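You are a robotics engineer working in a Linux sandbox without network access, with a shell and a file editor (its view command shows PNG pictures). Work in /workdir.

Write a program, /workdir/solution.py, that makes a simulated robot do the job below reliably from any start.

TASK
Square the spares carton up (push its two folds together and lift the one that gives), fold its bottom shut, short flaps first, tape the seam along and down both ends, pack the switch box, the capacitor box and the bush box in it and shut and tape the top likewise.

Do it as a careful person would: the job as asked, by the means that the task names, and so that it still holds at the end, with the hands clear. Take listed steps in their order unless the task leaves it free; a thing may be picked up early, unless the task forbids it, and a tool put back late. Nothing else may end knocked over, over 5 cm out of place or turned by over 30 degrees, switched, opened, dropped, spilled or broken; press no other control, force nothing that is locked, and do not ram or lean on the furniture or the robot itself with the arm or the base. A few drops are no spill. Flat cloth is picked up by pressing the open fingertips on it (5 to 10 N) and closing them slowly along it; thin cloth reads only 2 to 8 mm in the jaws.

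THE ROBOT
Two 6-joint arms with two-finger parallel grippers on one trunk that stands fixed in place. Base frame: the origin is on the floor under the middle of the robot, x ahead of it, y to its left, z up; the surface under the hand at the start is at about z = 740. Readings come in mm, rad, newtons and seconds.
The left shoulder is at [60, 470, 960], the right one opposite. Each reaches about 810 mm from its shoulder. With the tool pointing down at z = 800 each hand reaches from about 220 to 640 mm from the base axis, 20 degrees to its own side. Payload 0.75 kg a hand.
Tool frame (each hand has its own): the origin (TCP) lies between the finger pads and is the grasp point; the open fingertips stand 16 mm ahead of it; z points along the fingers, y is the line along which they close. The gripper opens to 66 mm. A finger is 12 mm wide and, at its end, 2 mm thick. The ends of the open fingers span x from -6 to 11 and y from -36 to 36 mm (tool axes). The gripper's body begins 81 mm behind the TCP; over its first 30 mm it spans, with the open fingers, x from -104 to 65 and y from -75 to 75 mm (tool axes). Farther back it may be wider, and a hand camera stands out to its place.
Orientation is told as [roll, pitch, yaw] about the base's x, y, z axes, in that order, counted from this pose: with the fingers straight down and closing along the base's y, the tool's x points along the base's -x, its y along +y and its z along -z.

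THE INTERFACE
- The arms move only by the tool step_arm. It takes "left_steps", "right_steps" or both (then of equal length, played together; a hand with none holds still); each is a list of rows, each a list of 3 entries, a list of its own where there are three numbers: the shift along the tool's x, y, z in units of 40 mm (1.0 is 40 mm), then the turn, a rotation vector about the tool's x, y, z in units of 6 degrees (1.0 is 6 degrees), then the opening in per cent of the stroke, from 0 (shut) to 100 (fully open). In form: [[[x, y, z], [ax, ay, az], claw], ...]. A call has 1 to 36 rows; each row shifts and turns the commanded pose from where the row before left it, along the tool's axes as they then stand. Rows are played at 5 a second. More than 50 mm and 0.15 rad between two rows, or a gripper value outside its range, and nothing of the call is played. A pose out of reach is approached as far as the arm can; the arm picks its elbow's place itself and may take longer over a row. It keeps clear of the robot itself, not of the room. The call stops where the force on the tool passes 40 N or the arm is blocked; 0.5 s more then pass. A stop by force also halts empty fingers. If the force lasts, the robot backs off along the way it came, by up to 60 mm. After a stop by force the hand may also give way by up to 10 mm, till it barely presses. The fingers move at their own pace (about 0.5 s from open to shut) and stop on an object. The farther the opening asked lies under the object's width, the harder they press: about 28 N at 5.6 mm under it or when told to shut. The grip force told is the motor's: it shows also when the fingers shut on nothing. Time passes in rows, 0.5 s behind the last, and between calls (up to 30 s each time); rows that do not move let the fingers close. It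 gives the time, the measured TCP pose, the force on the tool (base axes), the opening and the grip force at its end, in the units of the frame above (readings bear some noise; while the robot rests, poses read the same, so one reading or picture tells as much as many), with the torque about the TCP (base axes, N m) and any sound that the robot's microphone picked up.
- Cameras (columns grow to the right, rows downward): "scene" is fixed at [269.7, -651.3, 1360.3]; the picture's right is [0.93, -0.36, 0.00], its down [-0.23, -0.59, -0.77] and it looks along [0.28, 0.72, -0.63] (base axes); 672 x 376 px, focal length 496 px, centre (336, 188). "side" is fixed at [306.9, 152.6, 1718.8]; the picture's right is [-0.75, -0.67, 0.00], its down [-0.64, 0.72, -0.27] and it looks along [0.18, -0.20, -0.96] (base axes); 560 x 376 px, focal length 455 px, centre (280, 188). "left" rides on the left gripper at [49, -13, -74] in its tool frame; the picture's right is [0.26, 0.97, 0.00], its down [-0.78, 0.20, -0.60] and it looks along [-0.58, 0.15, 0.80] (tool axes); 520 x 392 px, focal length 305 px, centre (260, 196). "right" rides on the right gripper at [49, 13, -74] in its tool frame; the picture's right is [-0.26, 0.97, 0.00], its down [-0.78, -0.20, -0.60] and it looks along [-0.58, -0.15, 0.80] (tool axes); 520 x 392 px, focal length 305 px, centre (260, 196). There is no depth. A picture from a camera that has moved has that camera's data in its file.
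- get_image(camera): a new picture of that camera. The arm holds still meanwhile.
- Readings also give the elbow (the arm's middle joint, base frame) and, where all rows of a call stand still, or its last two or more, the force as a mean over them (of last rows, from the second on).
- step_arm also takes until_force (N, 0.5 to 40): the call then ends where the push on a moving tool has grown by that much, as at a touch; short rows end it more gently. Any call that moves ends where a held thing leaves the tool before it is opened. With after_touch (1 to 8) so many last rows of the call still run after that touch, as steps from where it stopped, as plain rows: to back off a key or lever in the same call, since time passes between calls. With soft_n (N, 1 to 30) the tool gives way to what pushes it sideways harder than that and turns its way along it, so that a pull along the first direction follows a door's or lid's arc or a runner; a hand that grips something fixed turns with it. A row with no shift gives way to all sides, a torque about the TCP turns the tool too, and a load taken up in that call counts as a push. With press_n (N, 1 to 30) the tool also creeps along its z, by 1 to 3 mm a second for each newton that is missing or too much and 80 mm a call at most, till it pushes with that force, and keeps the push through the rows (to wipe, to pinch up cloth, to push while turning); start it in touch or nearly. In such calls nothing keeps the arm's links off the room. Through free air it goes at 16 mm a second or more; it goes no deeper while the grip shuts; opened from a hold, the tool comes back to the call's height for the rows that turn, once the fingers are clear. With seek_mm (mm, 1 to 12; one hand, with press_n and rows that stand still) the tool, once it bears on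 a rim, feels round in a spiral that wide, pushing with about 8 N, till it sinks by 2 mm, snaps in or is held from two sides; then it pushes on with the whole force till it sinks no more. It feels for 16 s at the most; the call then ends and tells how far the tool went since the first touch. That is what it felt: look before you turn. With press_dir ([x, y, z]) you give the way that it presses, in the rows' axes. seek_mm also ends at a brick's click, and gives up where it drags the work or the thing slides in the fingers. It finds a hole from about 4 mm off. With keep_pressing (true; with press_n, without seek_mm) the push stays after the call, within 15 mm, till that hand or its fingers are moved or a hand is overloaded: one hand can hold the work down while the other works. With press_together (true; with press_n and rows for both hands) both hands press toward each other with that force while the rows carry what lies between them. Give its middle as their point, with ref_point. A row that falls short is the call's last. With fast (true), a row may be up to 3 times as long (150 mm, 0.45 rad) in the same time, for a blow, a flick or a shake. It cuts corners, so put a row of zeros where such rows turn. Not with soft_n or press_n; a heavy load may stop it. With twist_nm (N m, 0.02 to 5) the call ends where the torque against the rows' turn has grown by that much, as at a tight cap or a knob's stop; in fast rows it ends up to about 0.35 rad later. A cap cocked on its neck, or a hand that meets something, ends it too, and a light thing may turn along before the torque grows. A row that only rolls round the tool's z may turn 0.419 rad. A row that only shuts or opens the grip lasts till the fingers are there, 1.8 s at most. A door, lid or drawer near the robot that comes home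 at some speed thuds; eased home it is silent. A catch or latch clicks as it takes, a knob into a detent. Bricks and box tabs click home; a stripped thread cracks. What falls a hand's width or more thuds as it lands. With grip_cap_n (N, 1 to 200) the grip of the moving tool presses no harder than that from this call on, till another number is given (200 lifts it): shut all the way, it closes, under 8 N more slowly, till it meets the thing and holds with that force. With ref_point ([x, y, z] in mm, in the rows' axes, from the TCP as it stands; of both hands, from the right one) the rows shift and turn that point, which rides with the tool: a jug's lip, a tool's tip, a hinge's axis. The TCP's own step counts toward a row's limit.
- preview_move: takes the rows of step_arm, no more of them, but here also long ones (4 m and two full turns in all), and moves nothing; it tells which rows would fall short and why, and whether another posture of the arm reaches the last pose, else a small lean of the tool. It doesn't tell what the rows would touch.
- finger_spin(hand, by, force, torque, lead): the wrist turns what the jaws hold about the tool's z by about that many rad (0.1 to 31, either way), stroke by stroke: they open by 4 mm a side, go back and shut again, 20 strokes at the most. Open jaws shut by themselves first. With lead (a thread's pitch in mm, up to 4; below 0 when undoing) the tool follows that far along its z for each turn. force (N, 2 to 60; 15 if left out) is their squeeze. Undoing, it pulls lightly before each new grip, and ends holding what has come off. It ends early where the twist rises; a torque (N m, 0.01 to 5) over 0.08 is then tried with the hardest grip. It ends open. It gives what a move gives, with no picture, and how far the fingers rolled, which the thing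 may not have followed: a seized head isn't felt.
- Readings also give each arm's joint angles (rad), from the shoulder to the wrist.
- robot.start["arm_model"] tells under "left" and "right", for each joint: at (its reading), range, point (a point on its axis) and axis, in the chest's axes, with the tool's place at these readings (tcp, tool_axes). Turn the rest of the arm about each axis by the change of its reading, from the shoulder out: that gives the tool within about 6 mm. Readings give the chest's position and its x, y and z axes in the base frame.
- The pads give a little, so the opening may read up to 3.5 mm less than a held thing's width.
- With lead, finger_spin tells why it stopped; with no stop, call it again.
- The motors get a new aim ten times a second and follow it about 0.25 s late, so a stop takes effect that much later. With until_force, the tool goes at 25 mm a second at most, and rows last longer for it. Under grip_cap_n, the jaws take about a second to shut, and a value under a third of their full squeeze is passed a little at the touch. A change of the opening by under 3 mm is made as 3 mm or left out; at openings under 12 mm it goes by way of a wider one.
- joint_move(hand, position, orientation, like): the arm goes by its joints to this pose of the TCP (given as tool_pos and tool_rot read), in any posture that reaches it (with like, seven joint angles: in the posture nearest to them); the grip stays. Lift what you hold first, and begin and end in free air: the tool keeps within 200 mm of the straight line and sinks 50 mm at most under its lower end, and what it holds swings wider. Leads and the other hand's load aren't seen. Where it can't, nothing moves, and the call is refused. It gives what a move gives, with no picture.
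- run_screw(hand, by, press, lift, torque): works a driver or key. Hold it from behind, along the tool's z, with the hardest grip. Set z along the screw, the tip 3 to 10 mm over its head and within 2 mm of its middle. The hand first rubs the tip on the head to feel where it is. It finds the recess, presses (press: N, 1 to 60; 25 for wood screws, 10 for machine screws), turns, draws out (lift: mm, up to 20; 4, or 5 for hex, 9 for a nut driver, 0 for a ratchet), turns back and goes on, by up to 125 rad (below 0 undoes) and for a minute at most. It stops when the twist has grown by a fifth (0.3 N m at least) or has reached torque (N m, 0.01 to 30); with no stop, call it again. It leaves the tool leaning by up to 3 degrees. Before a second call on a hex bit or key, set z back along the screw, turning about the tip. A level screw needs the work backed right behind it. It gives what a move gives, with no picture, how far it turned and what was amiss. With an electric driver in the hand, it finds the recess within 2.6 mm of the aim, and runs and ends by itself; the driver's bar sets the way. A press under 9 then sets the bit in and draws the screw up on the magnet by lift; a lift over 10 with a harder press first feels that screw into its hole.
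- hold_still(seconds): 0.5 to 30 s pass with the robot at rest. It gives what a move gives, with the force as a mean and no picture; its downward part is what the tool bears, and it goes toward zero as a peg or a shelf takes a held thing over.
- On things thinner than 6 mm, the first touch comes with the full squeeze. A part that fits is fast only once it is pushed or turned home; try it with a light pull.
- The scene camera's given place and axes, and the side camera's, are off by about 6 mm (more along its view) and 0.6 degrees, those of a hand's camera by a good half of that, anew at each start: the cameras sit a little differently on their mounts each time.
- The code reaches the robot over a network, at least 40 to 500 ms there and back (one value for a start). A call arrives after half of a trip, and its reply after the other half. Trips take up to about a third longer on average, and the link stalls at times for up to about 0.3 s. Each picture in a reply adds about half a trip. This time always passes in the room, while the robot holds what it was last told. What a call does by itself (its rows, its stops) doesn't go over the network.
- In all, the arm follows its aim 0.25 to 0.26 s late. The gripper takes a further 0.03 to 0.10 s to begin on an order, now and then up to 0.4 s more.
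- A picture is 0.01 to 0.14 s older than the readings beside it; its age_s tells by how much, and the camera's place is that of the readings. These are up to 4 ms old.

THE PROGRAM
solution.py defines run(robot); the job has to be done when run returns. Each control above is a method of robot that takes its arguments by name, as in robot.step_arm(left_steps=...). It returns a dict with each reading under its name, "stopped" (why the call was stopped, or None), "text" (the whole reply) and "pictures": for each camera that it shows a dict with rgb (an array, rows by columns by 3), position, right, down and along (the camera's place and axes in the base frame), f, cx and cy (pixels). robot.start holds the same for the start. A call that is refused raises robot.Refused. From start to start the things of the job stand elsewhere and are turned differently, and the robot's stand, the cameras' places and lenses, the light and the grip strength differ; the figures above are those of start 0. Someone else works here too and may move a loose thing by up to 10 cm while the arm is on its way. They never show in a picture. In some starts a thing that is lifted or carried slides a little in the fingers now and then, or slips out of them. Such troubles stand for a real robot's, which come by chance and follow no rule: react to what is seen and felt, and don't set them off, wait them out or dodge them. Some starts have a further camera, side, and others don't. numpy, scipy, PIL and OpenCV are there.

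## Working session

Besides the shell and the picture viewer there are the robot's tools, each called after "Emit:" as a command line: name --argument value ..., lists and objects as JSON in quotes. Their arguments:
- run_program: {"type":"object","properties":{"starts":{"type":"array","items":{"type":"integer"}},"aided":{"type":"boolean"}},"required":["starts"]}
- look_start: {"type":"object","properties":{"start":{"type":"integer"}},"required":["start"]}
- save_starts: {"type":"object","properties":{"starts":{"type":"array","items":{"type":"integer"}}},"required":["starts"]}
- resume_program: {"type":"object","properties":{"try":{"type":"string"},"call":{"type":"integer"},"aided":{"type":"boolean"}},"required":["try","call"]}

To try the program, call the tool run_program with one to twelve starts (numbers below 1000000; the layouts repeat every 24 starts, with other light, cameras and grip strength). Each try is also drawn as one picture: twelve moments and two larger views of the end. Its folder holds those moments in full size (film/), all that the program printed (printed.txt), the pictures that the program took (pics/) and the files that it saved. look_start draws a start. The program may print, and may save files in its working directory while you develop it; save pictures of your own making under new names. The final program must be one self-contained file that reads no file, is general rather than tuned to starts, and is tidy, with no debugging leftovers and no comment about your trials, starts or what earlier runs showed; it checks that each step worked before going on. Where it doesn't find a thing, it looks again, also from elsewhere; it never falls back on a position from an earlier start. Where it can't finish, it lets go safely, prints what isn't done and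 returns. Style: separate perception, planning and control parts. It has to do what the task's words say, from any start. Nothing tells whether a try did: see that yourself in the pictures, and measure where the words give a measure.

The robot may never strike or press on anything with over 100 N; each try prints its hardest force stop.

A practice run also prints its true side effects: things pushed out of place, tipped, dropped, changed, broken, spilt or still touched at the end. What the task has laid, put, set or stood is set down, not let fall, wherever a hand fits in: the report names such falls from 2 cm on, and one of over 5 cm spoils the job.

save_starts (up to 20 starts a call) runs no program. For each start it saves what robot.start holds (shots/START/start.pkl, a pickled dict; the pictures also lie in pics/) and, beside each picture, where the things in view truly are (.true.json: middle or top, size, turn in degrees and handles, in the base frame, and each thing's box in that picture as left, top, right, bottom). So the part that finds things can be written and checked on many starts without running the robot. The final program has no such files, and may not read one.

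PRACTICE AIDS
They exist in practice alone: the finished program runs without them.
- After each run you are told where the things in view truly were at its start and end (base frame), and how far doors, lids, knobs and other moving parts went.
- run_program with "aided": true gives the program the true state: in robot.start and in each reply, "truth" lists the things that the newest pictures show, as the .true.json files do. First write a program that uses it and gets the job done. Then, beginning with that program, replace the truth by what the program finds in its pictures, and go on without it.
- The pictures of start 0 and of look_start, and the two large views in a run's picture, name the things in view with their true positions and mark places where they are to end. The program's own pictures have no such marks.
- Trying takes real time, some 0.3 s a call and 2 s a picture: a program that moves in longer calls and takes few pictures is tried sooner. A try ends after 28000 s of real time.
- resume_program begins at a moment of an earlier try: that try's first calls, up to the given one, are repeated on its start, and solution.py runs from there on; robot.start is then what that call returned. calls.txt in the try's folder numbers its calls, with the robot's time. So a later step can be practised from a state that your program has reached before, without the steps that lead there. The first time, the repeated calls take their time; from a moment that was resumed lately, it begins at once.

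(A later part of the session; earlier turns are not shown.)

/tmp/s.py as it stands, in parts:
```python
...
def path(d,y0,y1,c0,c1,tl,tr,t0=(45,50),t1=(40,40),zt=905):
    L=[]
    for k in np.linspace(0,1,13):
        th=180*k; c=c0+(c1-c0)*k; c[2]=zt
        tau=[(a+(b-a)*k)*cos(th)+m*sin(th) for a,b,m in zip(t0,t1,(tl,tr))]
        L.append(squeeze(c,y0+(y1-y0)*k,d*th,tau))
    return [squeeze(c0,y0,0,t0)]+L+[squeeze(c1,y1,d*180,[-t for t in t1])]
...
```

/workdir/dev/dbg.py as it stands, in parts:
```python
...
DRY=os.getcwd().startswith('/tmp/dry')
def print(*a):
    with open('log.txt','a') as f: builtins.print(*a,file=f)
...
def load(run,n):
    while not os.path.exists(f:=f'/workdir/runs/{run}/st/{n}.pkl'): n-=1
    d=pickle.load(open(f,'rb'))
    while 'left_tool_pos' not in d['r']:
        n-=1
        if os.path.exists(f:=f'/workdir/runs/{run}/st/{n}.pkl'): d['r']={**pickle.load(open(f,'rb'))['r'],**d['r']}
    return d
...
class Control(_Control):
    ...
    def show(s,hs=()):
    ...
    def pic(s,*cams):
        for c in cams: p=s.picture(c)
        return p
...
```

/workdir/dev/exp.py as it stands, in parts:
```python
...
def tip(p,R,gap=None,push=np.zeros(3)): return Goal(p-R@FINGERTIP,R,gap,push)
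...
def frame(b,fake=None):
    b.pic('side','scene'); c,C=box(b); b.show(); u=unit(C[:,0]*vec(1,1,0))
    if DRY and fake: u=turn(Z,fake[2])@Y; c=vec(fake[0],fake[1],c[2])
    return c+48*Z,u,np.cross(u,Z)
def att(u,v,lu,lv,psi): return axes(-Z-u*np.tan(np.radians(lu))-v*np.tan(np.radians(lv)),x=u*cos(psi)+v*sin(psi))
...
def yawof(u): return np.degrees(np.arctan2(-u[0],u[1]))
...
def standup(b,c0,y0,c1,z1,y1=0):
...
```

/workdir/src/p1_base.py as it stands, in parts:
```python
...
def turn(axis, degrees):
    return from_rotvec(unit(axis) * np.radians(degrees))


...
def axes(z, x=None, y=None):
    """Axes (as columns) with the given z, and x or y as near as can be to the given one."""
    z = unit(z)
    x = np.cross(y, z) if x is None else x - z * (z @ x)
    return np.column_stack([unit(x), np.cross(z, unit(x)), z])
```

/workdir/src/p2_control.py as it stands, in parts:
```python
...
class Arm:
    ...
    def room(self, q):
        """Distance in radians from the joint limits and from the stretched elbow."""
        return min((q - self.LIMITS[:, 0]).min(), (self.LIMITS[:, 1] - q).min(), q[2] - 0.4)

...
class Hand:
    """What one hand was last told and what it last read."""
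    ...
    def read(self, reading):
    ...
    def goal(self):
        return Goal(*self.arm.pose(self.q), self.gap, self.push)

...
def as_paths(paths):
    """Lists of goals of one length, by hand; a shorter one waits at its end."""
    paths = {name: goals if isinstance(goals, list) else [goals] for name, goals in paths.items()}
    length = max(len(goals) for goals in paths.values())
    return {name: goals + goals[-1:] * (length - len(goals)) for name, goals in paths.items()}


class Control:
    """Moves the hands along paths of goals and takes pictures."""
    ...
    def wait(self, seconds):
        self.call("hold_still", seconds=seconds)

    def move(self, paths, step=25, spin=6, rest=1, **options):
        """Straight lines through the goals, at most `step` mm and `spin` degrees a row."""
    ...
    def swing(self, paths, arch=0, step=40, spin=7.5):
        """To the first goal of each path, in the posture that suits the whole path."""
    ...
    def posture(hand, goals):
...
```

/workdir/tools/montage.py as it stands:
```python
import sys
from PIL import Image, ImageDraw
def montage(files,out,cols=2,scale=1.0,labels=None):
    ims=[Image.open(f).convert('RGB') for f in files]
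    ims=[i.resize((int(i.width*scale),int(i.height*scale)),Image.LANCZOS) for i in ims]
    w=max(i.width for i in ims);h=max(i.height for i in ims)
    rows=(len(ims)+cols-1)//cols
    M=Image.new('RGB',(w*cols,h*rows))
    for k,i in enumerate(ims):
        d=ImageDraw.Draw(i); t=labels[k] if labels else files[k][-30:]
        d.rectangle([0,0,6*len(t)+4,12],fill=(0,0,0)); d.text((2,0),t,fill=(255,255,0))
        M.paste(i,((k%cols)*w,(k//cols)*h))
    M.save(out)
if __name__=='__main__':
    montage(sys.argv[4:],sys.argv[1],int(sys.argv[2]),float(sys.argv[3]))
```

```bash
cd /workdir; cat runs/034*/solution.py runs/033*/solution.py | cut -c1-260; cat >> dev/exp.py <<'E'
def onflap(fr,kind,s,a,r,along,F=0,off=3):
    """tip place and push on a flap; F>0 folds inward, F<0 outward"""
    top,u,v=fr; o,t,hinge=(s*u,v,top-4*Z+s*u*108.5) if kind=='short' else (s*v,u,top+s*v*73.5)
    n=-o*cos(a)-Z*sin(a); return hinge-o*r*sin(a)+Z*r*cos(a)+along*t-off*n,n*F
def arcs(fr,kind,R,along,L,off=3):
    W={}
    for n,s in SIDES:
        W[n]=[]
        for a,r,F in L: p,f=onflap(fr,kind,s,a,r,along[s],F,off); W[n].append(tip(p,R[s],0,f))
    return W
def cut(W,i,j=None): return {n:g[i:j] for n,g in W.items()}
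def rise(b,dz,names=('left','right'),step=15): b.move({n:Goal(b.hands[n].goal.p+dz*Z,b.hands[n].goal.R) for n in names},step)
def spread(b,fr):
    top,u,v=fr; L=[(12,110,0),(20,58,0),(0,56,-1),(-30,56,-3),(-60,56,-5),(-92,56,-7)]
    W=arcs(fr,'long',{1:att(u,v,32,0,180),-1:att(u,v,-30,0,0)},{1:12,-1:-12},L,-3)
    b.swing(W,30); b.keep['check']=False; b.move(cut(W,1,2)); b.move(cut(W,2),10); b.pic('scene'); b.wait(3); rise(b,100); b.keep['check']=True
    b.keep['flaps']={'front top flap':-46,'back top flap':-46}
    W=arcs(fr,'short',{1:att(u,v,20,0,180),-1:att(u,v,-15,0,0)},{1:0,-1:0},L,-3)
    b.swing(W,0); b.keep['check']=False; b.move(cut(W,1,2)); b.move(cut(W,2),10); b.pic('scene'); b.wait(3); rise(b,100); b.keep['check']=True
    b.keep['flaps']={f'{w} top flap':-46 for w in ('front','back','left','right')}
BOXES={'switch box':(80,46,36),'capacitor box':(70,42,34),'bush box':(60,40,30)}
def pack(b,name,fr,du,roll):
    top,u,v=fr; t=b.truth[name]; l,w,h=BOXES[name]; c=vec(t['centre'][0],t['centre'][1],744+h)
    R=axes(-Z,x=turn(Z,t['yaw'])@X); P=axes(-Z-u*np.tan(np.radians(roll)),x=-v); g=c-2*Z; q=top+du*u-16*v; q[2]=747+h+4
    A=[Goal(g+170*Z,R,66),Goal(g+35*Z,R,66),Goal(g,R,66)]; B=[Goal(g+170*Z,R),Goal(q+175*Z,P),Goal(q+30*Z,P),Goal(q,P)]
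    b.swing({'left':A+B}); b.move({'left':A[1]}); b.pic('left'); b.move({'left':A[2]},10); b.move({'left':Goal(g,R,w-8)},rest=3)
    b.move({'left':B[:3]}); b.move({'left':B[3]},8); b.pic('left'); print(name,b.truth[name]['centre'],b.left.opening)
    b.move({'left':Goal(q,P,w+9)},rest=2); b.move({'left':Goal(q+150*Z,P)}); b.pic('left'); print(name,b.truth[name]['centre'])
E
cat > solution.py <<'E'
import sys; sys.path.insert(0,'/workdir/dev')
from exp import *
def run(robot):
    b=Control(robot,'052_start22',249)
    fr=frame(b); spread(b,fr); fr=frame(b)
    b.move({'right':Goal(vec(330,-260,990),b.right.goal.R)})
    for name,du,roll in (('switch box',62,3),('capacitor box',5,6),('bush box',-50,10)): pack(b,name,fr,du,roll)
    frame(b)
E
python tools/dry.py 052_start22 249 | cut -c1-200
```

```text
import sys; sys.path.insert(0,'/workdir/dev')
from flaps import *
def run(robot):
    b=resume(robot,'029_start22',94)
    for wait in (3,0):
        fr=frame(b); top,u,v=fr
        W={h:[skew(fr,s,40,90)]+[skew(fr,s,a,52,F,vt=24+6*s*(1 if wait else -1)) for a,F in [(60,0),(75,1),(90,3),(105,4),(120,6),(135,8),(138,9)]] for h,s in H}
        both(b,W,0,1); both(b,W,1,mm=10,hold=2)
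        for i in range(wait): b.call('hold_still',seconds=30)
        b.pic('side'); b.show(['left'])
        for i in range(-3,-7,-1): b.mv(**{h:W[h][i] for h in W},mm=15,hold=1)
        both(b,W,0,1)
        b.call('hold_still',seconds=20)
    frame(b); b.show(['left'])
import sys; sys.path.insert(0,'/workdir/dev')
from flaps import *
def run(robot):
    b=resume(robot,'029_start22',94)
    for wait in (0,0,25):
        fr=frame(b)
        W={h:[skew(fr,s,40,90)]+[skew(fr,s,a,52,F) for a,F in [(60,0),(75,1),(90,3),(105,4),(120,6),(135,8),(138,9)]] for h,s in H}
        both(b,W,0,1); both(b,W,1,mm=10,hold=2)
        if wait: b.call('hold_still',seconds=wait)
        b.pic('side'); b.show(['left'])
        b.mv(**{h:W[h][-3::-1] for h in W},mm=15,hold=1)
    frame(b); b.show(['left'])
#251 #252 #253 #254 #257 #258 #259 #260 #263 #265 #266 #267 #268 #270 #271 #272 
Q 273 l.rail|left top flap:-0 l.cam|back top flap:7 l.d405|front top flap:8
#273 
Q 275 l.finger|left wall:-1 l.finger|left top flap:-1 l.rail|left top flap:-0 l.cam|back top flap:7 l.d405|front top flap:8
#275 #276 #278 #279 
Q 281 l.finger|tray:1
#281 
Q 282 l.finger|tray:1
#282 #283 
Q 284 l.d405|front top flap:5 l.cam|back top flap:5
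#284 
Q 286 l.d405|front top flap:5 l.cam|back top flap:5
#286 #287 #289 #290 
Q 292 l.finger|tray:-3
#292 
Q 293 l.finger|tray:-3
#293 
   UNREACH 294 left [359 -64 811] [0 0 0] 0.1 room 0.0 [1.  1.  0.7 0.1 1.2 1. ]
#294 
Q 295 l.d405|front top flap:1 l.cam|back top flap:2
#295 
Q 297 l.d405|front top flap:1 l.cam|back top flap:2
#297 
   UNREACH 298 left [359 -64 931] [-1 2 -3] 0.2 room 0.0 [1.  1.  0.4 0.1 1.6 1. ]
#298 #301 took 91
```

```bash
cd /workdir; sed -i 's/(-60,56,-5),(-92,56,-7)\]/(-60,56,-5),(-90,56,-6),(-112,56,-7)]/; s/flap'"'"':-46/flap'"'"':-56/g' dev/exp.py; sed -i "s/q+150\*Z,P/q+150*Z+25*u,P/; s/Goal(q+175\*Z,P),Goal(q+30/Goal(q+175*Z+25*u,P),Goal(q+30/" dev/exp.py; sed -i "s/62,3),('capacitor box',5,6),('bush box',-50,10)/60,2),('capacitor box',5,7),('bush box',-48,13)/" solution.py; python tools/dry.py 052_start22 249 | cut -c1-200
```

```text
#251 #252 #253 #254 #257 #258 #259 #260 #263 #265 #266 #267 #268 #270 #271 #272 
Q 273 l.rail|left top flap:8
#273 
Q 275 l.finger|left wall:-1 l.finger|left top flap:2 l.rail|left top flap:8
#275 
Q 276 l.finger|left wall:2
#276 #278 #279 
Q 281 l.finger|tray:1
#281 
Q 282 l.finger|tray:1
#282 #283 
Q 284 l.cam|back top flap:8
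#284 
Q 286 l.cam|back top flap:8
#286 #287 #289 #290 
Q 292 l.finger|tray:-3
#292 
Q 293 l.finger|tray:-3
#293 #294 
Q 295 l.cam|back top flap:4 l.d405|front top flap:4
#295 
Q 297 l.cam|back top flap:4 l.d405|front top flap:4
#297 #298 #301 took 92
```

```bash
cd /workdir; sed -i "s/60,2),('capacitor box',5,7),('bush box',-48,13)/56,-10),('capacitor box',0,5),('bush box',-53,14)/" solution.py; sed -i 's/Goal(q,P,w+9)/Goal(q,P,w+7)/; s/q+150\*Z+25\*u,P/q+150*Z+roll*2*u,P/; s/Goal(q+175\*Z+25\*u,P)/Goal(q+175*Z+roll*2*u,P)/' dev/exp.py; python tools/dry.py 052_start22 249 | cut -c1-200 | grep -v '^#'
```

```text
Q 273 l.cam|back top flap:6
Q 275 l.cam|back top flap:6
Q 281 l.finger|tray:1
Q 282 l.finger|tray:1
Q 284 l.cam|back top flap:8
Q 286 l.cam|back top flap:8
Q 292 l.finger|tray:-3
Q 293 l.finger|tray:-3
Q 295 l.cam|back top flap:4 l.d405|front top flap:4
Q 297 l.cam|back top flap:4 l.d405|front top flap:4
```

Emit:
resume_program --try "052_start22" --call 249 --aided true

```text
start 22: the program ran to its end; ended at 742 s after 52 calls; force stops 0; side effects: work shorts was pushed out of place; picture: runs/053_start22/film.png
truly, at the start (base frame, mm): spares carton middle [452.0, 30.0, 742.0], turned -90.0 degrees; switch box middle [537.0, 285.0, 762.0], turned -87.0 degrees; spares carton inside top [410.0, 30.0, 818.0], turned -90.0 degrees; capacitor box middle [367.0, 285.0, 761.0], turned -93.0 degrees; bush box middle [452.0, 285.0, 759.0], turned -90.0 degrees; spares tray middle [452.0, 285.0, 746.0], turned -90.0 degrees; spares carton back bottom flap middle [366.0, -120.0, 751.0], turned to 0.0 degrees (shut 90.0, open 0.0); spares carton front bottom flap middle [366.0, 30.0, 742.0], turned to 0.0 degrees (shut 90.0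, open 0.0); spares carton left bottom flap middle [370.0, 65.0, 748.0], turned to 0.0 degrees (shut 90.0, open 0.0); spares carton back wall middle [452.0, -120.0, 751.0], turned to 178.0 degrees (shut 90.0, open 0.0); spares carton left wall middle [452.0, 65.0, 748.0], turned to 2.0 degrees (shut 90.0, open 0.0); spares carton back top flap middle [539.0, -120.0, 751.0], turned to 0.0 degrees (shut 90.0, open 0.0); spares carton front top flap middle [539.0, 30.0, 742.0], turned to 0.0 degrees (shut 90.0, open 0.0); spares carton left top flap middle [535.0, 65.0, 748.0], turned to 0.0 degrees (shut 90.0, open 0.0); leaflet middle [742.0, -45.0, 873.0], turned -90.0 degrees; red tape gun middle [472.0, -375.0, 769.0], turned 0.0 degrees
truly, at the end (base frame, mm): spares carton middle [446.0, -21.0, 790.0], turned -94.0 degrees; switch box middle [529.0, 301.0, 762.0], turned -88.0 degrees; spares carton inside top [370.0, -15.0, 748.0], turned -94.0 degrees; capacitor box middle [356.0, -25.0, 761.0], turned 174.0 degrees; bush box middle [349.0, -83.0, 762.0], turned 175.0 degrees; spares carton back top flap middle [256.0, -12.0, 850.0], turned to -71.2 degrees (shut 90.0, open 0.0); spares carton right top flap middle [360.0, -165.0, 848.0], turned to -68.4 degrees (shut 90.0, open 0.0); spares carton back wall middle [292.0, -15.0, 790.0], turned to 92.6 degrees (shut 90.0, open 0.0); spares carton front top flap middle [482.0, -23.0, 852.0], turned to -69.2 degrees (shut 90.0, open 0.0); spares carton right wall middle [361.0, -129.0, 790.0], turned to 87.4 degrees (shut 90.0, open 0.0); spares carton right bottom flap middle [362.0, -91.0, 745.0], turned to 89.7 degrees (shut 90.0, open 0.0); spares carton back bottom flap middle [331.0, -18.0, 742.0],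 turned to 90.0 degrees (shut 90.0, open 0.0); spares carton left top flap middle [379.0, 128.0, 850.0], turned to -65.4 degrees (shut 90.0, open 0.0); spares carton front bottom flap middle [408.0, -18.0, 742.0], turned to 90.0 degrees (shut 90.0, open 0.0); spares carton left wall middle [378.0, 94.0, 790.0], turned to 87.4 degrees (shut 90.0, open 0.0); spares carton left bottom flap middle [376.0, 55.0, 745.0], turned to 89.7 degrees (shut 90.0, open 0.0)
truly, parts that move: spares carton back bottom flap turns from 90 (shut) to 0 (open) degrees: 0 at the start, 0 to 90.3 on the way, 90 at the end; spares carton front bottom flap turns from 90 (shut) to 0 (open) degrees: 0 at the start, 0 to 90 on the way, 90 at the end; spares carton left bottom flap turns from 90 (shut) to 0 (open) degrees: 0 at the start, 0 to 90 on the way, 89.7 at the end; spares carton back wall turns from 90 (shut) to 0 (open) degrees: 178 at the start, 92.5 to 178 on the way, 92.6 at the end; spares carton left wall turns from 90 (shut) to 0 (open) degrees: 2 at the start, 2 to 87.5 on the way, 87.4 at the end; spares carton back top flap turns from 90 (shut) to 0 (open) degrees: 0 at the start, -123.6 to 2 on the way, -71.2 at the end; spares carton front top flap turns from 90 (shut) to 0 (open) degrees: 0 at the start, -120.8 to 2.2 on the way, -69.2 at the end; spares carton left top flap turns from 90 (shut) to 0 (open) degrees: 0 at the start, -113.8 to 3.4 on the way, -65.4 at the end
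```

```bash
cd /workdir; cat runs/053_start22/log.txt | cut -c1-200 | sed 's/ w\[[^]]*\] a8[0-9] B\[[^]]*\]//'
```

```text
#251 643s || [376 -14 790] y-1 T[2 1 -1 1]
#252 648s |l [425 4 959] e[1 -1 1] F[0 0 1] |r [327 -35 958] e[-1 -2 -1] F[2 3 -1] || [376 -14 790] y-1 T[2 1 -1 1]
#253 649s |l [425 3 906] e[-2 -2 1] F[0 0 2] |r [324 -35 905] e[0 -2 0] F[0 0 0] || [376 -14 790] y-1 T[2 1 -1 1]
#254 653s |l [495 -4 832] e[-8 -8 -2] F[-3 0 6] |r [253 -35 834] e[4 -3 0] F[0 2 5] || [373 -18 790] y-5 T[-119 -123 -1 1]
#257 659s |l [502 2 930] e[-1 -1 -3] F[0 0 -2] |r [251 -35 934] e[2 -3 0] F[-1 0 -2] || [372 -18 790] y-4 T[-69 -72 -1 1]
#258 661s |l [379 73 955] e[1 -1 -1] F[3 -3 0] |r [374 -103 957] e[0 -2 1] F[-4 -2 0] || [372 -18 790] y-4 T[-69 -72 -1 1]
#259 663s |l [376 74 903] e[-2 -2 0] F[0 0 1] |r [373 -104 904] e[-1 0 2] F[-1 0 2] || [372 -18 790] y-4 T[-69 -72 -1 1]
#260 666s |l [378 150 830] e[-1 -2 0] F[2 -1 6] |r [371 -180 831] e[-1 1 0] F[0 1 5] || [371 -19 790] y-4 T[-69 - -113 -118]
#263 673s |l [378 151 930] e[-2 -1 0] F[0 -1 -2] |r [371 -181 932] e[-1 -1 1] F[0 1 -2] || [370 -18 790] y-4 T[-69 -71 -65 -68]
#265 673s || [370 -18 790] y-4 T[-69 -71 -65 -68]
#266 675s |r [330 -261 992] e[0 -1 2] F[3 1 1] || [369 -18 790] y-3 T[-69 -71 -65 -68]
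#267 677s |l [537 286 950] e[0 1 2] F[-5 2 0] || [369 -19 790] y-4 T[-69 -71 -65 -68]
#268 679s |l [538 286 815] e[1 1 2] F[0 0 1] || [369 -19 790] y-4 T[-69 -71 -65 -68]
#270 681s |l [542 285 797] e[4 0 19] F[-5 2 23] || [369 -19 790] y-4 T[-69 -71 -65 -68]
#271 683s |l [543 282 796] e[6 -3 18] F[-2 1 20] || [369 -19 790] y-4 T[-69 -71 -65 -68]
#272 690s |l [357 38 819] e[0 -1 2] F[0 -2 1] || [369 -18 790] y-4 T[-69 -71 -65 -68]
#273 692s |l [358 38 789] e[1 -1 2] F[0 0 1] || [369 -18 790] y-4 T[-69 -71 -65 -68]
switch box [529.0, 301.0, 762.0] 37.9
#275 693s |l [358 38 788] e[1 -1 1] F[1 0 2] || [369 -18 790] y-4 T[-69 -71 -65 -68]
#276 696s |l [357 18 939] e[1 -1 2] F[-4 6 -2] || [369 -18 790] y-4 T[-69 -71 -65 -68]
switch box [529.0, 301.0, 762.0]
#278 700s |l [369 284 947] e[1 -1 1] F[3 -1 0] || [369 -19 790] y-4 T[-69 -71 -65 -68]
#279 702s |l [368 284 813] e[0 0 2] F[1 0 1] || [369 -19 790] y-4 T[- -71 -65 -68]
#281 704s |l [368 284 777] e[0 -1 1] F[0 -1 2] || [369 -19 790] y-4 T[- -71 -65 -68]
#282 705s |l [368 284 777] e[0 -1 1] F[-1 -1 3] || [369 -19 790] y-4 T[- -71 -65 -68]
#283 712s |l [355 -17 817] e[1 0 2] F[0 0 0] || [369 -18 790] y-4 T[-69 -71 -65 -68]
#284 714s |l [355 -18 787] e[1 -1 2] F[0 0 1] || [369 -18 790] y-4 T[-69 -71 -65 -68]
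capacitor box [356.0, -28.0, 772.0] 40.3
#286 716s |l [354 -19 786] e[1 -1 1] F[1 -1 1] || [369 -18 790] y-4 T[-69 -71 -65 -68]
#287 718s |l [353 -8 933] e[-1 -1 -2] F[-1 0 -2] || [369 -18 790] y-4 T[-69 -71 -65 -68]
capacitor box [356.0, -28.0, 761.0]
#289 722s |l [453 284 942] e[0 -1 0] F[4 -2 0] || [369 -19 790] y-4 T[-69 -71 -65 -68]
#290 724s |l [453 285 808] e[0 0 1] F[0 0 1] || [370 -18 790] y-4 T[-69 -71 -65 -68]
#292 726s |l [453 284 774] e[0 0 2] F[1 0 1] || [370 -18 790] y-4 T[-69 -71 -65 -68]
#293 728s |l [453 285 773] e[0 0 1] F[0 0 5] || [370 -18 790] y-4 T[-69 -71 -65 -68]
#294 735s |l [351 -71 812] e[1 -1 1] F[-4 6 -1] || [369 -18 790] y-4 T[-69 -71 -65 -68]
#295 737s |l [351 -71 782] e[0 -1 1] F[1 -1 0] || [369 -18 790] y-4 T[-69 -71 -65 -68]
bush box [350.0, -83.0, 771.0] 39.6
#297 739s |l [349 -71 781] e[-1 -1 0] F[0 2 2] || [369 -18 790] y-4 T[-69 -71 -65 -68]
#298 741s |l [352 -42 928] e[0 0 -2] F[0 -1 -1] || [369 -18 790] y-4 T[-69 -71 -65 -68]
bush box [349.0, -83.0, 762.0]
#301 741s || [369 -18 790] y-4 T[-69 -71 -65 -68]
```

View /workdir/runs/053_start22/film.png

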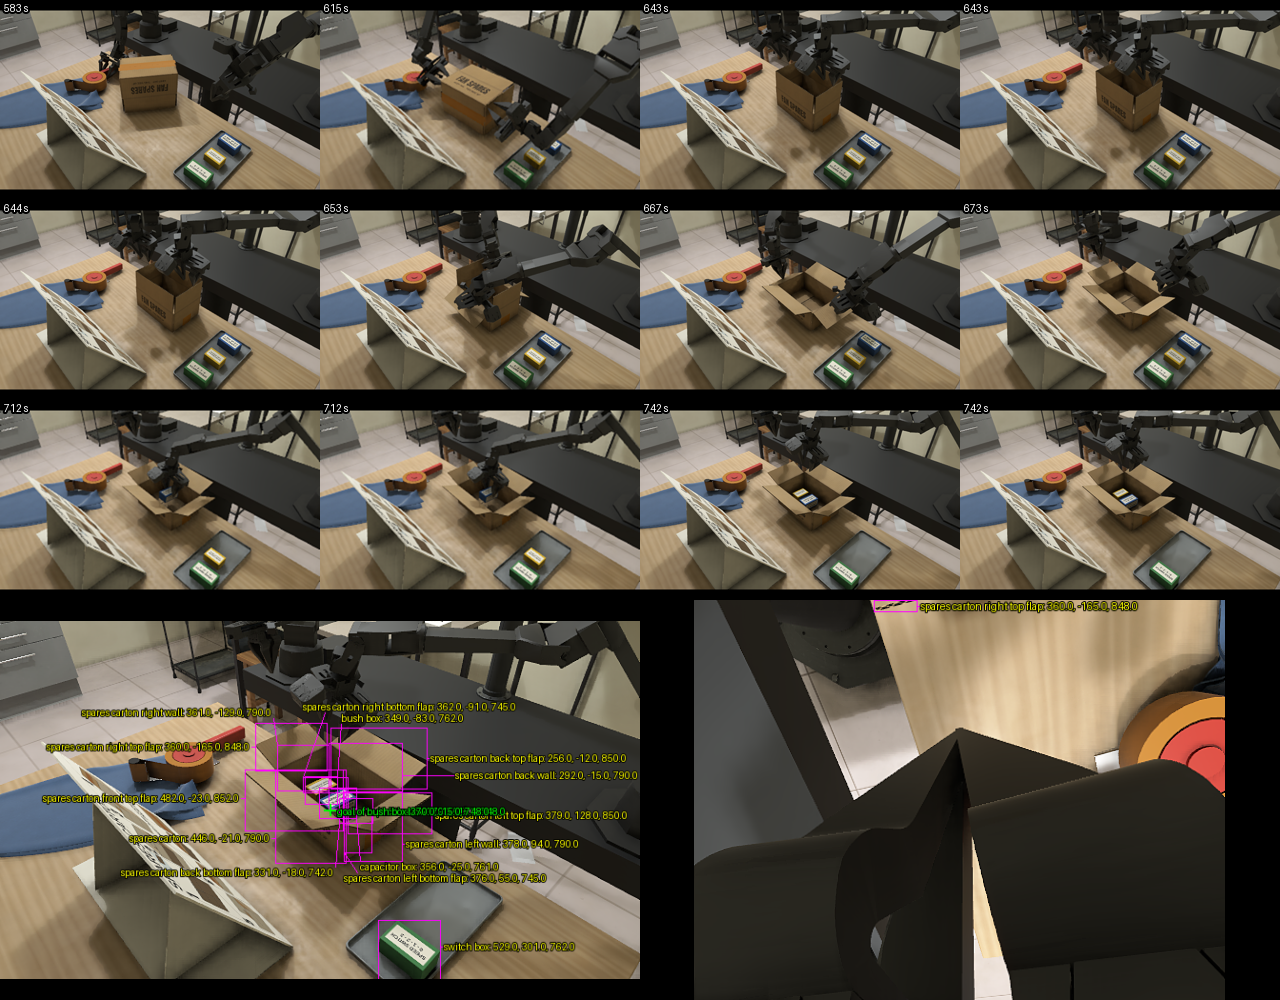

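```bash
cd /workdir; python - <<'E'
import pickle
for n in (265,267,268,269,270,271,272):
    d=pickle.load(open(f'runs/053_start22/st/{n}.pkl','rb')); print(n,d['truth']['switch box']['centre'],d['truth']['switch box']['yaw'])
E
ls runs/053_start22/pics | grep left | tail -12; python tools/montage.py view/a.png 3 0.8 runs/053_start22/pics/{269,280,291}_left.png
```

```text
265 [537.0, 285.0, 762.0] -87.0
267 [537.0, 285.0, 762.0] -87.0
268 [513.0, 304.0, 762.0] -87.0
269 [513.0, 304.0, 762.0] -87.0
270 [516.0, 303.0, 762.0] -88.0
271 [532.0, 300.0, 762.0] -88.0
272 [529.0, 301.0, 762.0] -88.0
340_left.json
340_left.png
346_left.json
346_left.png
349_left.json
349_left.png
352_left.json
352_left.png
357_left.json
357_left.png
360_left.json
360_left.pngTraceback (most recent call last):
  File "/workdir/tools/montage.py", line 15, in <module>
    montage(sys.argv[4:],sys.argv[1],int(sys.argv[2]),float(sys.argv[3]))
    ~~~~~~~^^^^^^^^^^^^^^^^^^^^^^^^^^^^^^^^^^^^^^^^^^^^^^^^^^^^^^^^^^^^^^
  File "/workdir/tools/montage.py", line 4, in montage
    ims=[Image.open(f).convert('RGB') for f in files]
         ~~~~~~~~~~^^^
    fp = builtins.open(filename, "rb")
FileNotFoundError: [Errno 2] No such file or directory: 'runs/053_start22/pics/269_left.png'
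```

```bash
cd /workdir
python - <<'E'
s=open('dev/exp.py').read()
s=s.replace("(-90,56,-6),(-112,56,-7)]","(-96,56,-7)]")
a=s.index("def pack(b")
s=s[:a]+'''def pack(b,name,fr,du,roll):
    top,u,v=fr; l,w,h=BOXES[name]; P=axes(-Z-u*np.tan(np.radians(roll)),x=-v); q=top+du*u-16*v; q[2]=747+h+4
    def where(): t=b.truth[name]; return vec(t['centre'][0],t['centre'][1],742+h),axes(-Z,x=turn(Z,t['yaw'])@X)
    g,R=where(); A=[Goal(g+170*Z,R,66),Goal(g+35*Z,R,66),Goal(g,R,66)]; B=[Goal(q+175*Z+roll*2*u,P),Goal(q+30*Z,P),Goal(q,P)]
    b.swing({'left':A+A[:1]+B}); b.move({'left':A[1]}); b.pic('left'); g,R=where()
    b.move({'left':[Goal(g+35*Z,R),Goal(g,R)]},10); b.move({'left':Goal(g,R,w-8)},rest=3)
    b.move({'left':[Goal(g+170*Z,R)]+B[:2]}); b.move({'left':B[2]},8); b.pic('left'); print(name,b.truth[name]['centre'],b.left.opening)
    b.move({'left':Goal(q,P,w+7)},rest=2); b.move({'left':Goal(q+150*Z+roll*2*u,P)}); b.pic('left'); print(name,b.truth[name]['centre'])
def shorts(b,fr,a0):
    top,u,v=fr; R={s:axes(-Z-s*u*np.tan(np.radians(15))+v*np.tan(np.radians(20)),x=-s*u*cos(50)-v*sin(50)) for s in (1,-1)}
    L=[(a0*0.6-12,135,0),(a0-12,92,0),(a0-18,70,0),(a0/2-8,58,1),(0,54,3),(30,52,5),(60,52,6),(90,52,6),(105,52,6),(120,52,7),(135,52,8),(138,52,9)]
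    W=arcs(fr,'short',R,{1:28,-1:28},L,4)
    b.swing(W,30); b.move(cut(W,1,2)); b.keep['check']=False; b.move(cut(W,2,6),10); b.pic('scene'); b.move(cut(W,6),10); b.wait(8); b.pic('side'); b.show()
    b.move({n:[g[i]._replace(push=np.zeros(3)) for i in (-3,-5,-6)] for n,g in W.items()},15); rise(b,70); b.keep['check']=True
def longs(b,fr,a0):
    top,u,v=fr; W={}
    L=[(a0*0.6-9,135,0),(a0-10,95,0),(a0-17,72,0),(a0/2-6,64,1),(0,62,3),(12,62,5),(24,62,6),(36,62,7),(48,62,7),(60,60,7),(75,56,7),(92,50,9)]
    for n,s in SIDES:
        W[n]=[]
        for i,(a,r,F) in enumerate(L):
            out=-a0*0.3*(1 if i<3 else 0.5 if i==3 else 0); p,f=onflap(fr,'long',s,a,r,12*s,F,2)
            W[n].append(tip(p,att(u,v,40,out-6,180) if s>0 else att(u,v,-30,-out,0),0,f))
    b.swing(W,30); b.move(cut(W,1,2)); b.keep['check']=False; b.move(cut(W,2,5),10); b.pic('scene'); b.move(cut(W,5,7),8); b.move(cut(W,7,10),5); b.pic('scene')
    b.move(cut(W,10),8); b.wait(8); rise(b,90); b.keep['check']=True
'''
open('dev/exp.py','w').write(s)
E
cat > solution.py <<'E'
import sys; sys.path.insert(0,'/workdir/dev')
from exp import *
def run(robot):
    b=Control(robot,'052_start22',249)
    fr=frame(b); spread(b,fr); fr=frame(b)
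    b.move({'right':Goal(vec(330,-260,990),b.right.goal.R)})
    for name,du,roll in (('switch box',0,4),('capacitor box',56,-10),('bush box',-54,14)): pack(b,name,fr,du,roll)
    shorts(b,frame(b),-52); b.keep['flaps'].update({'left top flap':82,'right top flap':82})
    longs(b,frame(b),-54); b.keep['flaps']={}
    frame(b)
E
python tools/dry.py 052_start22 249 | cut -c1-200 | grep -v '^#'
```

```text
Q 273 l.cam|back top flap:10
Q 275 l.cam|back top flap:10
Q 281 l.finger|tray:1
Q 282 l.finger|tray:1
Q 284 l.cam|back top flap:4 l.d405|front top flap:9
Q 286 l.cam|back top flap:4 l.d405|front top flap:9
Q 292 l.finger|tray:-3
Q 293 l.finger|tray:-3
Q 295 l.cam|back top flap:4 l.d405|front top flap:4
Q 297 l.cam|back top flap:4 l.d405|front top flap:4
   UNREACH 313 left [543 4 950] [-45 29 -65] 12.4 room 0.05 [0.6 1.1 0.5 0.7 1.5 2.3]
Q 314 l.finger|front top flap:-1

   UNREACH 314 left [538 4 890] [-30 20 -38] 10.2 room 0.0 [0.6 1.2 0.4 0.7 1.5 2.2]

   UNREACH 314 right [212 -31 891] [0 0 0] 1.5 room 0.03 [ 1.3  0.2  2.  -0.3  0.4  3. ]
   UNREACH 315 left [451 6 912] [0 0 0] 0.1 room 0.01 [0.7 0.6 1.3 0.7 0.8 1.9]

   UNREACH 315 right [300 -33 914] [0 0 0] 0.1 room 0.03 [1.  0.3 1.8 0.5 0.7 2.3]
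Q 318 l.cam|r.cam:19
Q 320 l.cam|r.cam:16
Q 322 l.cam|r.cam:20
```

```bash
cd /workdir; cat > dev/scan.py <<'E'
"""kinematic feasibility of a skill without the simulator"""
import sys; sys.path.insert(0,'/workdir/dev')
import os; os.makedirs('/tmp/dry',exist_ok=True); os.chdir('/tmp/dry')
from exp import *
import dbg,json,builtins
ST=pickle.load(open('/workdir/shots/22/start.pkl','rb'))
class Rec(dbg._Control):
    def __init__(s):
        s.hands={n:Hand(n,g,ST) for n,g in SIDES}; s.left,s.right=s.hands['left'],s.hands['right']; s.keep={}; s.room={'left':(9,0),'right':(9,0)}; s.n=0
        s.truth={t['name']:t for f in glob.glob('/workdir/shots/22/pics/*.true.json') for t in json.load(open(f))['things']}
    def pic(s,*a): pass
    def show(s,*a): pass
    def wait(s,t): pass
    def swing(s,paths,*a,**k):
        for n,g in as_paths(paths).items(): s.hands[n].q=s.posture(s.hands[n],g); s.hands[n].gap=g[0].gap or 0
        s.play({n:[(s.hands[n].q,0,np.zeros(3))] for n in paths},0)
    def move(s,paths,step=25,spin=6,**k): super().move(paths,40,8)
    def play(s,plan,rest,**k):
        s.n+=1
        for n,st in plan.items():
            h=s.hands[n]
            for q,gap,push in st:
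                r=np.r_[q-h.arm.LIMITS[:,0],h.arm.LIMITS[:,1]-q]; r[2]=q[2]-0.4
                if r.min()<s.room[n][0]: s.room[n]=(r.min(),f'{s.n}q{r.argmin()%6}')
            h.q,h.gap,h.push=st[-1]
def fr(x,y,yaw,z=837): u=turn(Z,yaw)@Y; return vec(x,y,z),u,np.cross(u,Z)
def rate(f,*a):
    b=Rec(); f(b,*a); return ' '.join(f"{r:.2f}:{w}" for r,w in b.room.values())
P=builtins.print
E
cat > /tmp/s.py <<'E'
import sys; sys.path.insert(0,'/workdir/dev')
from scan import *
for yaw in (0,15,30,45):
  for x,y in ((350,0),(350,-40),(380,-10),(380,-50)):
    f=fr(x,y,yaw); g=fr(x,y,yaw,912)
    P(yaw,x,y,'| spread',rate(spread,f),'| pack',rate(pack,'bush box',f,-54,14)[:9],'| sh',rate(shorts,f,-52),'| lo',rate(longs,f,-54),'| Bsh',rate(shorts,g,0),'| Blo',rate(longs,g,0))
E
time python /tmp/s.py
```

```text
0 350 0 | spread 0.40:3q1 0.55:4q5 | pack 0.30:6q1  | sh 0.71:4q1 0.71:4q1 | lo 0.14:1q2 0.01:1q5 | Bsh 0.85:4q1 0.85:4q1 | Blo 0.67:1q2 0.50:1q5
0 350 -40 | spread 0.28:4q2 0.63:4q5 | pack 0.14:6q1  | sh 0.62:4q1 0.78:4q1 | lo -0.20:1q2 0.03:2q5 | Bsh 0.75:4q1 0.94:4q1 | Blo 0.46:1q2 0.57:1q5
0 380 -10 | spread 0.23:4q2 0.65:4q5 | pack 0.20:6q1  | sh 0.64:4q1 0.68:4q1 | lo -0.20:1q2 0.09:2q5 | Bsh 0.77:4q1 0.82:4q1 | Blo 0.44:1q2 0.58:1q5
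0 380 -50 | spread 0.00:4q2 0.74:4q5 | pack 0.00:5q2  | sh 0.55:4q1 0.75:4q1 | lo -0.20:1q2 0.15:2q5 | Bsh 0.67:4q1 0.90:4q1 | Blo 0.10:1q2 0.65:1q5
15 350 0 | spread 0.40:5q5 0.76:6q1 | pack 0.29:6q1  | sh 0.65:4q5 0.67:4q1 | lo 0.53:2q1 0.68:6q1 | Bsh 0.80:4q5 0.81:4q1 | Blo 0.53:7q5 0.79:6q1
15 350 -40 | spread 0.32:5q5 0.84:7q1 | pack 0.11:6q1  | sh 0.63:4q1 0.74:4q1 | lo 0.45:2q1 0.76:6q1 | Bsh 0.75:4q1 0.89:4q1 | Blo 0.43:7q5 0.88:6q1
15 380 -10 | spread 0.43:5q5 0.71:6q1 | pack 0.18:6q1  | sh 0.65:4q1 0.64:4q1 | lo 0.41:2q1 0.64:6q1 | Bsh 0.78:4q1 0.77:4q1 | Blo 0.57:7q5 0.75:6q1
15 380 -50 | spread 0.36:5q5 0.78:7q1 | pack 0.00:5q2  | sh 0.56:4q1 0.71:4q1 | lo 0.29:1q2 0.72:6q1 | Bsh 0.67:4q1 0.85:4q1 | Blo 0.47:7q5 0.84:6q1
30 350 0 | spread -0.04:5q5 0.62:7q1 | pack 0.27:6q1  | sh 0.26:3q5 0.61:4q1 | lo 0.03:5q5 0.60:6q1 | Bsh 0.43:4q5 0.74:4q1 | Blo 0.03:5q5 0.71:6q1
30 350 -40 | spread -0.08:5q5 0.68:7q1 | pack 0.08:6q1  | sh 0.25:3q5 0.68:4q1 | lo 0.03:4q5 0.69:6q1 | Bsh 0.43:4q5 0.82:4q1 | Blo 0.03:4q5 0.80:6q1
30 380 -10 | spread 0.02:5q5 0.55:7q1 | pack 0.15:6q1  | sh 0.35:3q5 0.57:4q1 | lo 0.03:5q5 0.56:6q1 | Bsh 0.51:4q5 0.69:4q1 | Blo 0.03:5q5 0.66:6q1
30 380 -50 | spread -0.04:5q5 0.62:7q1 | pack 0.00:5q2  | sh 0.34:3q5 0.64:4q1 | lo 0.03:5q5 0.64:6q1 | Bsh 0.51:4q5 0.77:4q1 | Blo 0.03:5q5 0.75:6q1
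45 350 0 | spread 0.03:3q5 0.41:7q1 | pack 0.25:6q1  | sh 0.36:6q3 0.52:4q1 | lo 0.03:3q5 0.51:6q1 | Bsh 0.33:6q3 0.49:1q2 | Blo 0.14:1q3 0.56:7q2
45 350 -40 | spread 0.03:4q5 0.50:7q1 | pack 0.04:6q1  | sh 0.35:6q3 0.60:4q1 | lo 0.03:3q5 0.60:6q1 | Bsh 0.33:6q3 0.67:1q2 | Blo 0.18:1q5 0.64:1q4
45 380 -10 | spread 0.03:3q5 0.24:8q2 | pack 0.13:6q1  | sh 0.35:6q3 0.48:4q1 | lo 0.03:3q5 0.46:6q1 | Bsh 0.21:4q5 0.31:1q2 | Blo 0.10:1q3 0.43:7q2
45 380 -50 | spread 0.03:3q5 0.42:7q1 | pack 0.00:5q2  | sh 0.34:6q3 0.56:4q1 | lo 0.03:3q5 0.55:6q1 | Bsh 0.22:4q5 0.52:1q2 | Blo 0.14:1q3 0.58:7q4
real	0m7.685s
user	0m7.815s
sys	0m0.056s
```

```bash
cd /workdir; cat > solution.py <<'E'
import sys; sys.path.insert(0,'/workdir/dev')
from exp import *
def fake(b,c,yaw):
    if DRY: C=turn(Z,yaw); b.keep['fake']=(vec(*c),C@np.column_stack([Y,-X,Z]))
def F(b):
    fr=frame(b,(365,-15,13))
    if DRY: fr[0][2]=837
    return fr
def run(robot):
    b=Control(robot,'052_start22',235)
    top,u,v=frame(b); standup(b,top,yawof(u),(362,-8),791,13); fake(b,(365,-15,789),13)
    fr=F(b); spread(b,fr); fr=F(b)
    b.move({'right':Goal(vec(330,-260,990),b.right.goal.R)})
    for name,du,roll in (('switch box',0,4),('capacitor box',56,-10),('bush box',-54,14)): pack(b,name,fr,du,roll)
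    shorts(b,F(b),-52); b.keep['flaps'].update({'left top flap':82,'right top flap':82})
    longs(b,F(b),-54); b.keep['flaps']={}
    frame(b)
E
python tools/dry.py 052_start22 235 | cut -c1-200 | grep -v '^#'
```

```text
Q 279 l.finger|tray:1
Q 280 l.finger|tray:1
Q 282 l.cam|back top flap:5
Q 284 l.cam|back top flap:5
Q 290 l.finger|tray:-3
Q 291 l.finger|tray:-3
Q 293 l.cam|back top flap:4 l.d405|front top flap:5
Q 295 l.cam|back top flap:4 l.d405|front top flap:5
Q 316 l.cam|r.cam:19
Q 318 l.cam|r.cam:16
Q 320 l.cam|r.cam:20
```

Emit:
resume_program --try "052_start22" --call 235 --aided true

```text
start 22: the program ran to its end; ended at 792 s after 87 calls; force stops 2, the hardest at 41 N; side effects: work shorts was pushed out of place; picture: runs/054_start22/film.png
truly, at the start (base frame, mm): spares carton middle [452.0, 30.0, 742.0], turned -90.0 degrees; switch box middle [537.0, 285.0, 762.0], turned -87.0 degrees; spares carton inside top [410.0, 30.0, 818.0], turned -90.0 degrees; capacitor box middle [367.0, 285.0, 761.0], turned -93.0 degrees; bush box middle [452.0, 285.0, 759.0], turned -90.0 degrees; spares tray middle [452.0, 285.0, 746.0], turned -90.0 degrees; spares carton back bottom flap middle [366.0, -120.0, 751.0], turned to 0.0 degrees (shut 90.0, open 0.0); spares carton front bottom flap middle [366.0, 30.0, 742.0], turned to 0.0 degrees (shut 90.0, open 0.0); spares carton left bottom flap middle [370.0, 65.0, 748.0], turned to 0.0 degrees (shut 90.0, open 0.0); spares carton back wall middle [452.0, -120.0, 751.0], turned to 178.0 degrees (shut 90.0, open 0.0); spares carton left wall middle [452.0, 65.0, 748.0], turned to 2.0 degrees (shut 90.0, open 0.0); spares carton back top flap middle [539.0, -120.0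, 751.0], turned to 0.0 degrees (shut 90.0, open 0.0); spares carton front top flap middle [539.0, 30.0, 742.0], turned to 0.0 degrees (shut 90.0, open 0.0); spares carton left top flap middle [535.0, 65.0, 748.0], turned to 0.0 degrees (shut 90.0, open 0.0); leaflet middle [742.0, -45.0, 873.0], turned -90.0 degrees; red tape gun middle [472.0, -375.0, 769.0], turned 0.0 degrees
truly, at the end (base frame, mm): spares carton middle [456.0, 7.0, 790.0], turned -71.0 degrees; switch box middle [369.0, -28.0, 761.0], turned -164.0 degrees; spares carton inside top [384.0, -18.0, 748.0], turned -71.0 degrees; capacitor box middle [352.0, 24.0, 764.0], turned -162.0 degrees; bush box middle [393.0, -87.0, 762.0], turned -164.0 degrees; spares carton back top flap middle [316.0, -45.0, 876.0], turned to 6.2 degrees (shut 90.0, open 0.0); spares carton front top flap middle [457.0, 7.0, 876.0], turned to -1.4 degrees (shut 90.0, open 0.0); spares carton right top flap middle [408.0, -90.0, 839.0], turned to 82.8 degrees (shut 90.0, open 0.0); spares carton left top flap middle [360.0, 51.0, 842.0], turned to 78.5 degrees (shut 90.0, open 0.0); spares carton back wall middle [312.0, -46.0, 790.0], turned to 91.0 degrees (shut 90.0, open 0.0); spares carton right wall middle [421.0, -125.0, 790.0], turned to 89.0 degrees (shut 90.0, open 0.0); spares carton left wall middle [347.0, 86.0, 790.0], turned to 89.0 degrees (shut 90.0, open 0.0); spares carton back bottom flap middle [348.0, -34.0, 742.0], turned to 90.0 degrees (shut 90.0, open 0.0); spares carton right bottom flap middle [408.0, -89.0, 745.0], turned to 89.7 degrees (shut 90.0, open 0.0); spares carton front bottom flap middle [420.0, -6.0, 742.0], turned to 90.0 degrees (shut 90.0, open 0.0); spares carton left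 bottom flap middle [360.0, 50.0, 745.0], turned to 89.7 degrees (shut 90.0, open 0.0)
truly, parts that move: spares carton back bottom flap turns from 90 (shut) to 0 (open) degrees: 0 at the start, 0 to 90.3 on the way, 90 at the end; spares carton front bottom flap turns from 90 (shut) to 0 (open) degrees: 0 at the start, 0 to 90 on the way, 90 at the end; spares carton left bottom flap turns from 90 (shut) to 0 (open) degrees: 0 at the start, 0 to 90 on the way, 89.7 at the end; spares carton back wall turns from 90 (shut) to 0 (open) degrees: 178 at the start, 90.9 to 178 on the way, 91 at the end; spares carton left wall turns from 90 (shut) to 0 (open) degrees: 2 at the start, 2 to 89.1 on the way, 89 at the end; spares carton back top flap turns from 90 (shut) to 0 (open) degrees: 0 at the start, -103.8 to 26.4 on the way, 6.2 at the end; spares carton front top flap turns from 90 (shut) to 0 (open) degrees: 0 at the start, -92.6 to 13.2 on the way, -1.4 at the end; spares carton left top flap turns from 90 (shut) to 0 (open) degrees: 0 at the start, -98.6 to 131.4 on the way, 78.5 at the end
```

```bash
cd /workdir; cat > tools/log.sh <<'E'
#!/bin/bash
# log.sh RUN [from]
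sed 's/ w\[[^]]*\]//; s/ B\[90 90 90 90\]//' /workdir/runs/$1*/log.txt | cut -c1-200 | awk -v n=${2:-0} '/^#/{k=substr($1,2)+0} k>=n'
E
chmod +x tools/log.sh; tools/log.sh 054 | grep -v '^#2[6-9]'
```

```text
#237 622s || [453 -26 819] y6 a87 B[90 90 90 -] T[2 1 -0 0]
#238 627s |l [290 64 949] e[0 -2 0] F[0 4 0] |r [311 -149 948] e[0 0 0] F[-1 -2 0] || [453 -26 819] y6 a87 B[90 90 90 -] T[2 1 -0 0]
#239 630s |l [353 72 846] e[1 0 0] F[-1 3 3] |r [373 -143 846] e[-1 0 1] F[-2 -2 0] || [453 -26 819] y6 a87 B[90 90 90 -] T[2 1 -0 0]
#242 632s |l [360 80 845] e[7 7 0] F[-1 7 3] o3 |r [382 -154 846] e[8 -11 1] F[-1 -7 4] o2 || [462 -31 819] y6 a88 T[2 1 1 3]
#243 637s |l [369 106 919] e[2 2 1] F[-3 4 0] o2 |r [417 -112 920] e[1 -5 2] F[-4 -6 -1] o2 || [368 -18 824] y11 a88 T[2 1 3 -1]
#244 637s || [368 -19 824] y11 a88 T[2 1 3 -1]
#245 639s |l [372 102 893] e[5 -2 14] F[1 1 16] o2 |r [421 -116 881] e[5 -9 2] F[-1 -5 2] o2 || [370 -22 791] y11 a88 T[2 1 -2 3]
#246 641s |l [370 106 881] e[3 1 0] F[-1 1 1] |r [417 -111 880] e[2 -4 -1] F[0 0 0] || [369 -22 790] y11 a88 T[2 1 -1 1]
#247 642s |l [369 106 964] e[3 1 -2] F[0 0 -2] |r [418 -111 964] e[2 -4 -2] F[1 0 -2] || [369 -22 790] y11 a88 T[2 1 -1 1]
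#249 642s || [369 -22 790] y11 a88 T[2 1 -1 1]
#250 647s |l [412 7 958] e[0 0 -1] F[-1 0 1] |r [326 -52 958] e[0 -1 -1] F[3 2 0] || [369 -22 790] y11 a88 T[2 1 -1 1]
#251 648s |l [412 6 906] e[-3 -3 1] F[0 -1 2] |r [323 -54 905] e[0 -2 0] F[0 0 2] || [369 -22 790] y11 a88 T[2 1 -1 1]
#252 652s |l [488 15 851] e[-4 -8 3] F[0 0 6] |r [251 -70 850] e[4 -2 1] F[2 2 8] || [366 -27 790] y8 a88 T[-92 -102 -1 1]
#255 658s |l [492 23 945] e[0 0 -4] F[0 0 -3] |r [245 -69 950] e[-1 -2 1] F[1 1 -2] || [366 -26 790] y8 a87 T[-52 -59 -1 1]
#256 660s |l [352 63 954] e[0 -1 -2] F[3 -3 1] |r [387 -108 957] e[0 -1 1] F[-2 -2 -1] || [366 -26 790] y8 a87 T[-52 -59 -1 1]
#257 661s |l [349 66 902] e[-2 -2 -1] F[-1 0 1] |r [386 -110 905] e[-1 0 2] F[1 1 1] || [366 -26 790] y8 a87 T[-52 -59 -1 1]
#258 665s |l [334 142 843] e[-2 -2 -3] F[1 -1 4] |r [400 -188 845] e[-3 0 -2] F[1 2 4] || [366 -27 790] y8 a87 T[-52 -59 -98 -100]
switch box [350.0, -39.0, 772.0] 45.4
switch box [350.0, -39.0, 762.0]
   UNREACH 281 left [342 26 815] [0 0 0] 0.1 room 0.0 [ 1.   0.9  1.  -0.1  1.4  1.2]
capacitor box [344.0, 20.0, 771.0] 40.3
capacitor box [344.0, 22.0, 764.0]
bush box [358.0, -94.0, 774.0] 39.6
bush box [358.0, -94.0, 762.0]
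#300 742s |l [360 181 943] e[0 -1 -1] F[2 -2 0] |r [414 -232 944] e[-1 -3 -1] F[1 1 1] || [365 -27 790] y8 a87 B[- - 90 90] T[-52 -59 -56 -57]
#301 744s |l [362 171 883] e[0 0 -2] F[1 0 2] |r [414 -220 886] e[0 -2 0] F[0 0 2] || [365 -27 790] y8 a87 B[- - 90 90] T[-52 -59 -56 -57]
#302 748s |l [374 65 892] e[-2 -1 -4] F[-1 5 0] |r [396 -114 894] e[-4 -1 -2] F[-2 -5 0] || [377 -36 790] y10 a87 T[-52 -59 36 46]
#304 751s |l [380 49 812] e[2 -1 -1] F[0 -7 9] |r [399 -102 811] e[1 -5 -2] F[-3 5 8] || [377 -36 790] y10 a87 T[-52 -59 131 138]
#306 760s || [377 -36 790] y10 a87 T[-52 -59 131 138]
#307 762s |l [378 44 875] e[-1 -1 -3] F[3 -4 -1] |r [396 -93 878] e[-1 -1 0] F[0 2 -2] || [377 -36 790] y10 a88 T[-52 -59 78 83]
#308 764s |l [378 45 945] e[-1 0 -3] F[0 1 -3] |r [397 -94 947] e[-1 -1 -1] F[-1 1 -2] || [377 -36 790] y10 a88 T[-52 -59 78 83]
#310 764s || [377 -36 790] y10 a88 T[-52 -59 78 83]
#311 768s |l [542 14 954] e[4 0 4] F[1 -1 1] |r [214 -84 953] e[0 -1 1] F[2 4 -1] || [377 -36 790] y10 a88 B[90 90 - 90] T[-52 -59 78 83]
#312 770s |l [533 17 885] e[0 4 -5] F[-1 1 -1] |r [218 -83 891] e[-2 -1 -1] F[0 0 2] || [377 -36 790] y10 a88 T[-52 -59 78 83]
#313 773s |l [455 3 914] e[9 5 1] F[7 -2 0] |r [305 -68 917] e[-1 0 4] F[-5 -2 2] || [375 -30 790] y13 a88 T[5 8 79 83]
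#315 775s |l [443 6 913] e[21 12 5] F[13 1 4] |r [323 -65 914] e[-8 -1 4] F[-13 -12 10] || [374 -29 790] y17 a89 T[12 20 79 84]
   STOPPED stopped in row 7 (right hand): the force on the tool passed its limit at 40 N (the readings are from after the stop); the commanded pose is now the measured one
#316 777s |l [447 14 913] e[52 25 31] F[0 0 1] |r [333 -60 913] e[-25 -1 29] F[1 0 4] || [380 -22 790] y20 a89 T[12 22 80 84]
   STOPPED stopped in row 9 (right hand): the force on the tool passed its limit at 41 N (the readings are from after the stop); the commanded pose is now the measured one
#318 780s |l [449 14 914] e[53 24 63] F[0 0 0] |r [336 -52 906] e[-21 7 53] F[-1 -2 4] || [383 -20 790] y20 a89 T[13 26 82 85]
#320 791s |l [448 15 1013] e[-1 0 10] F[0 0 -3] |r [337 -52 1005] e[0 0 9] F[1 0 -2] || [384 -20 790] y20 a89 T[-1 6 78 83]
#322 791s || [384 -20 790] y20 a89 T[-1 6 78 83]
```

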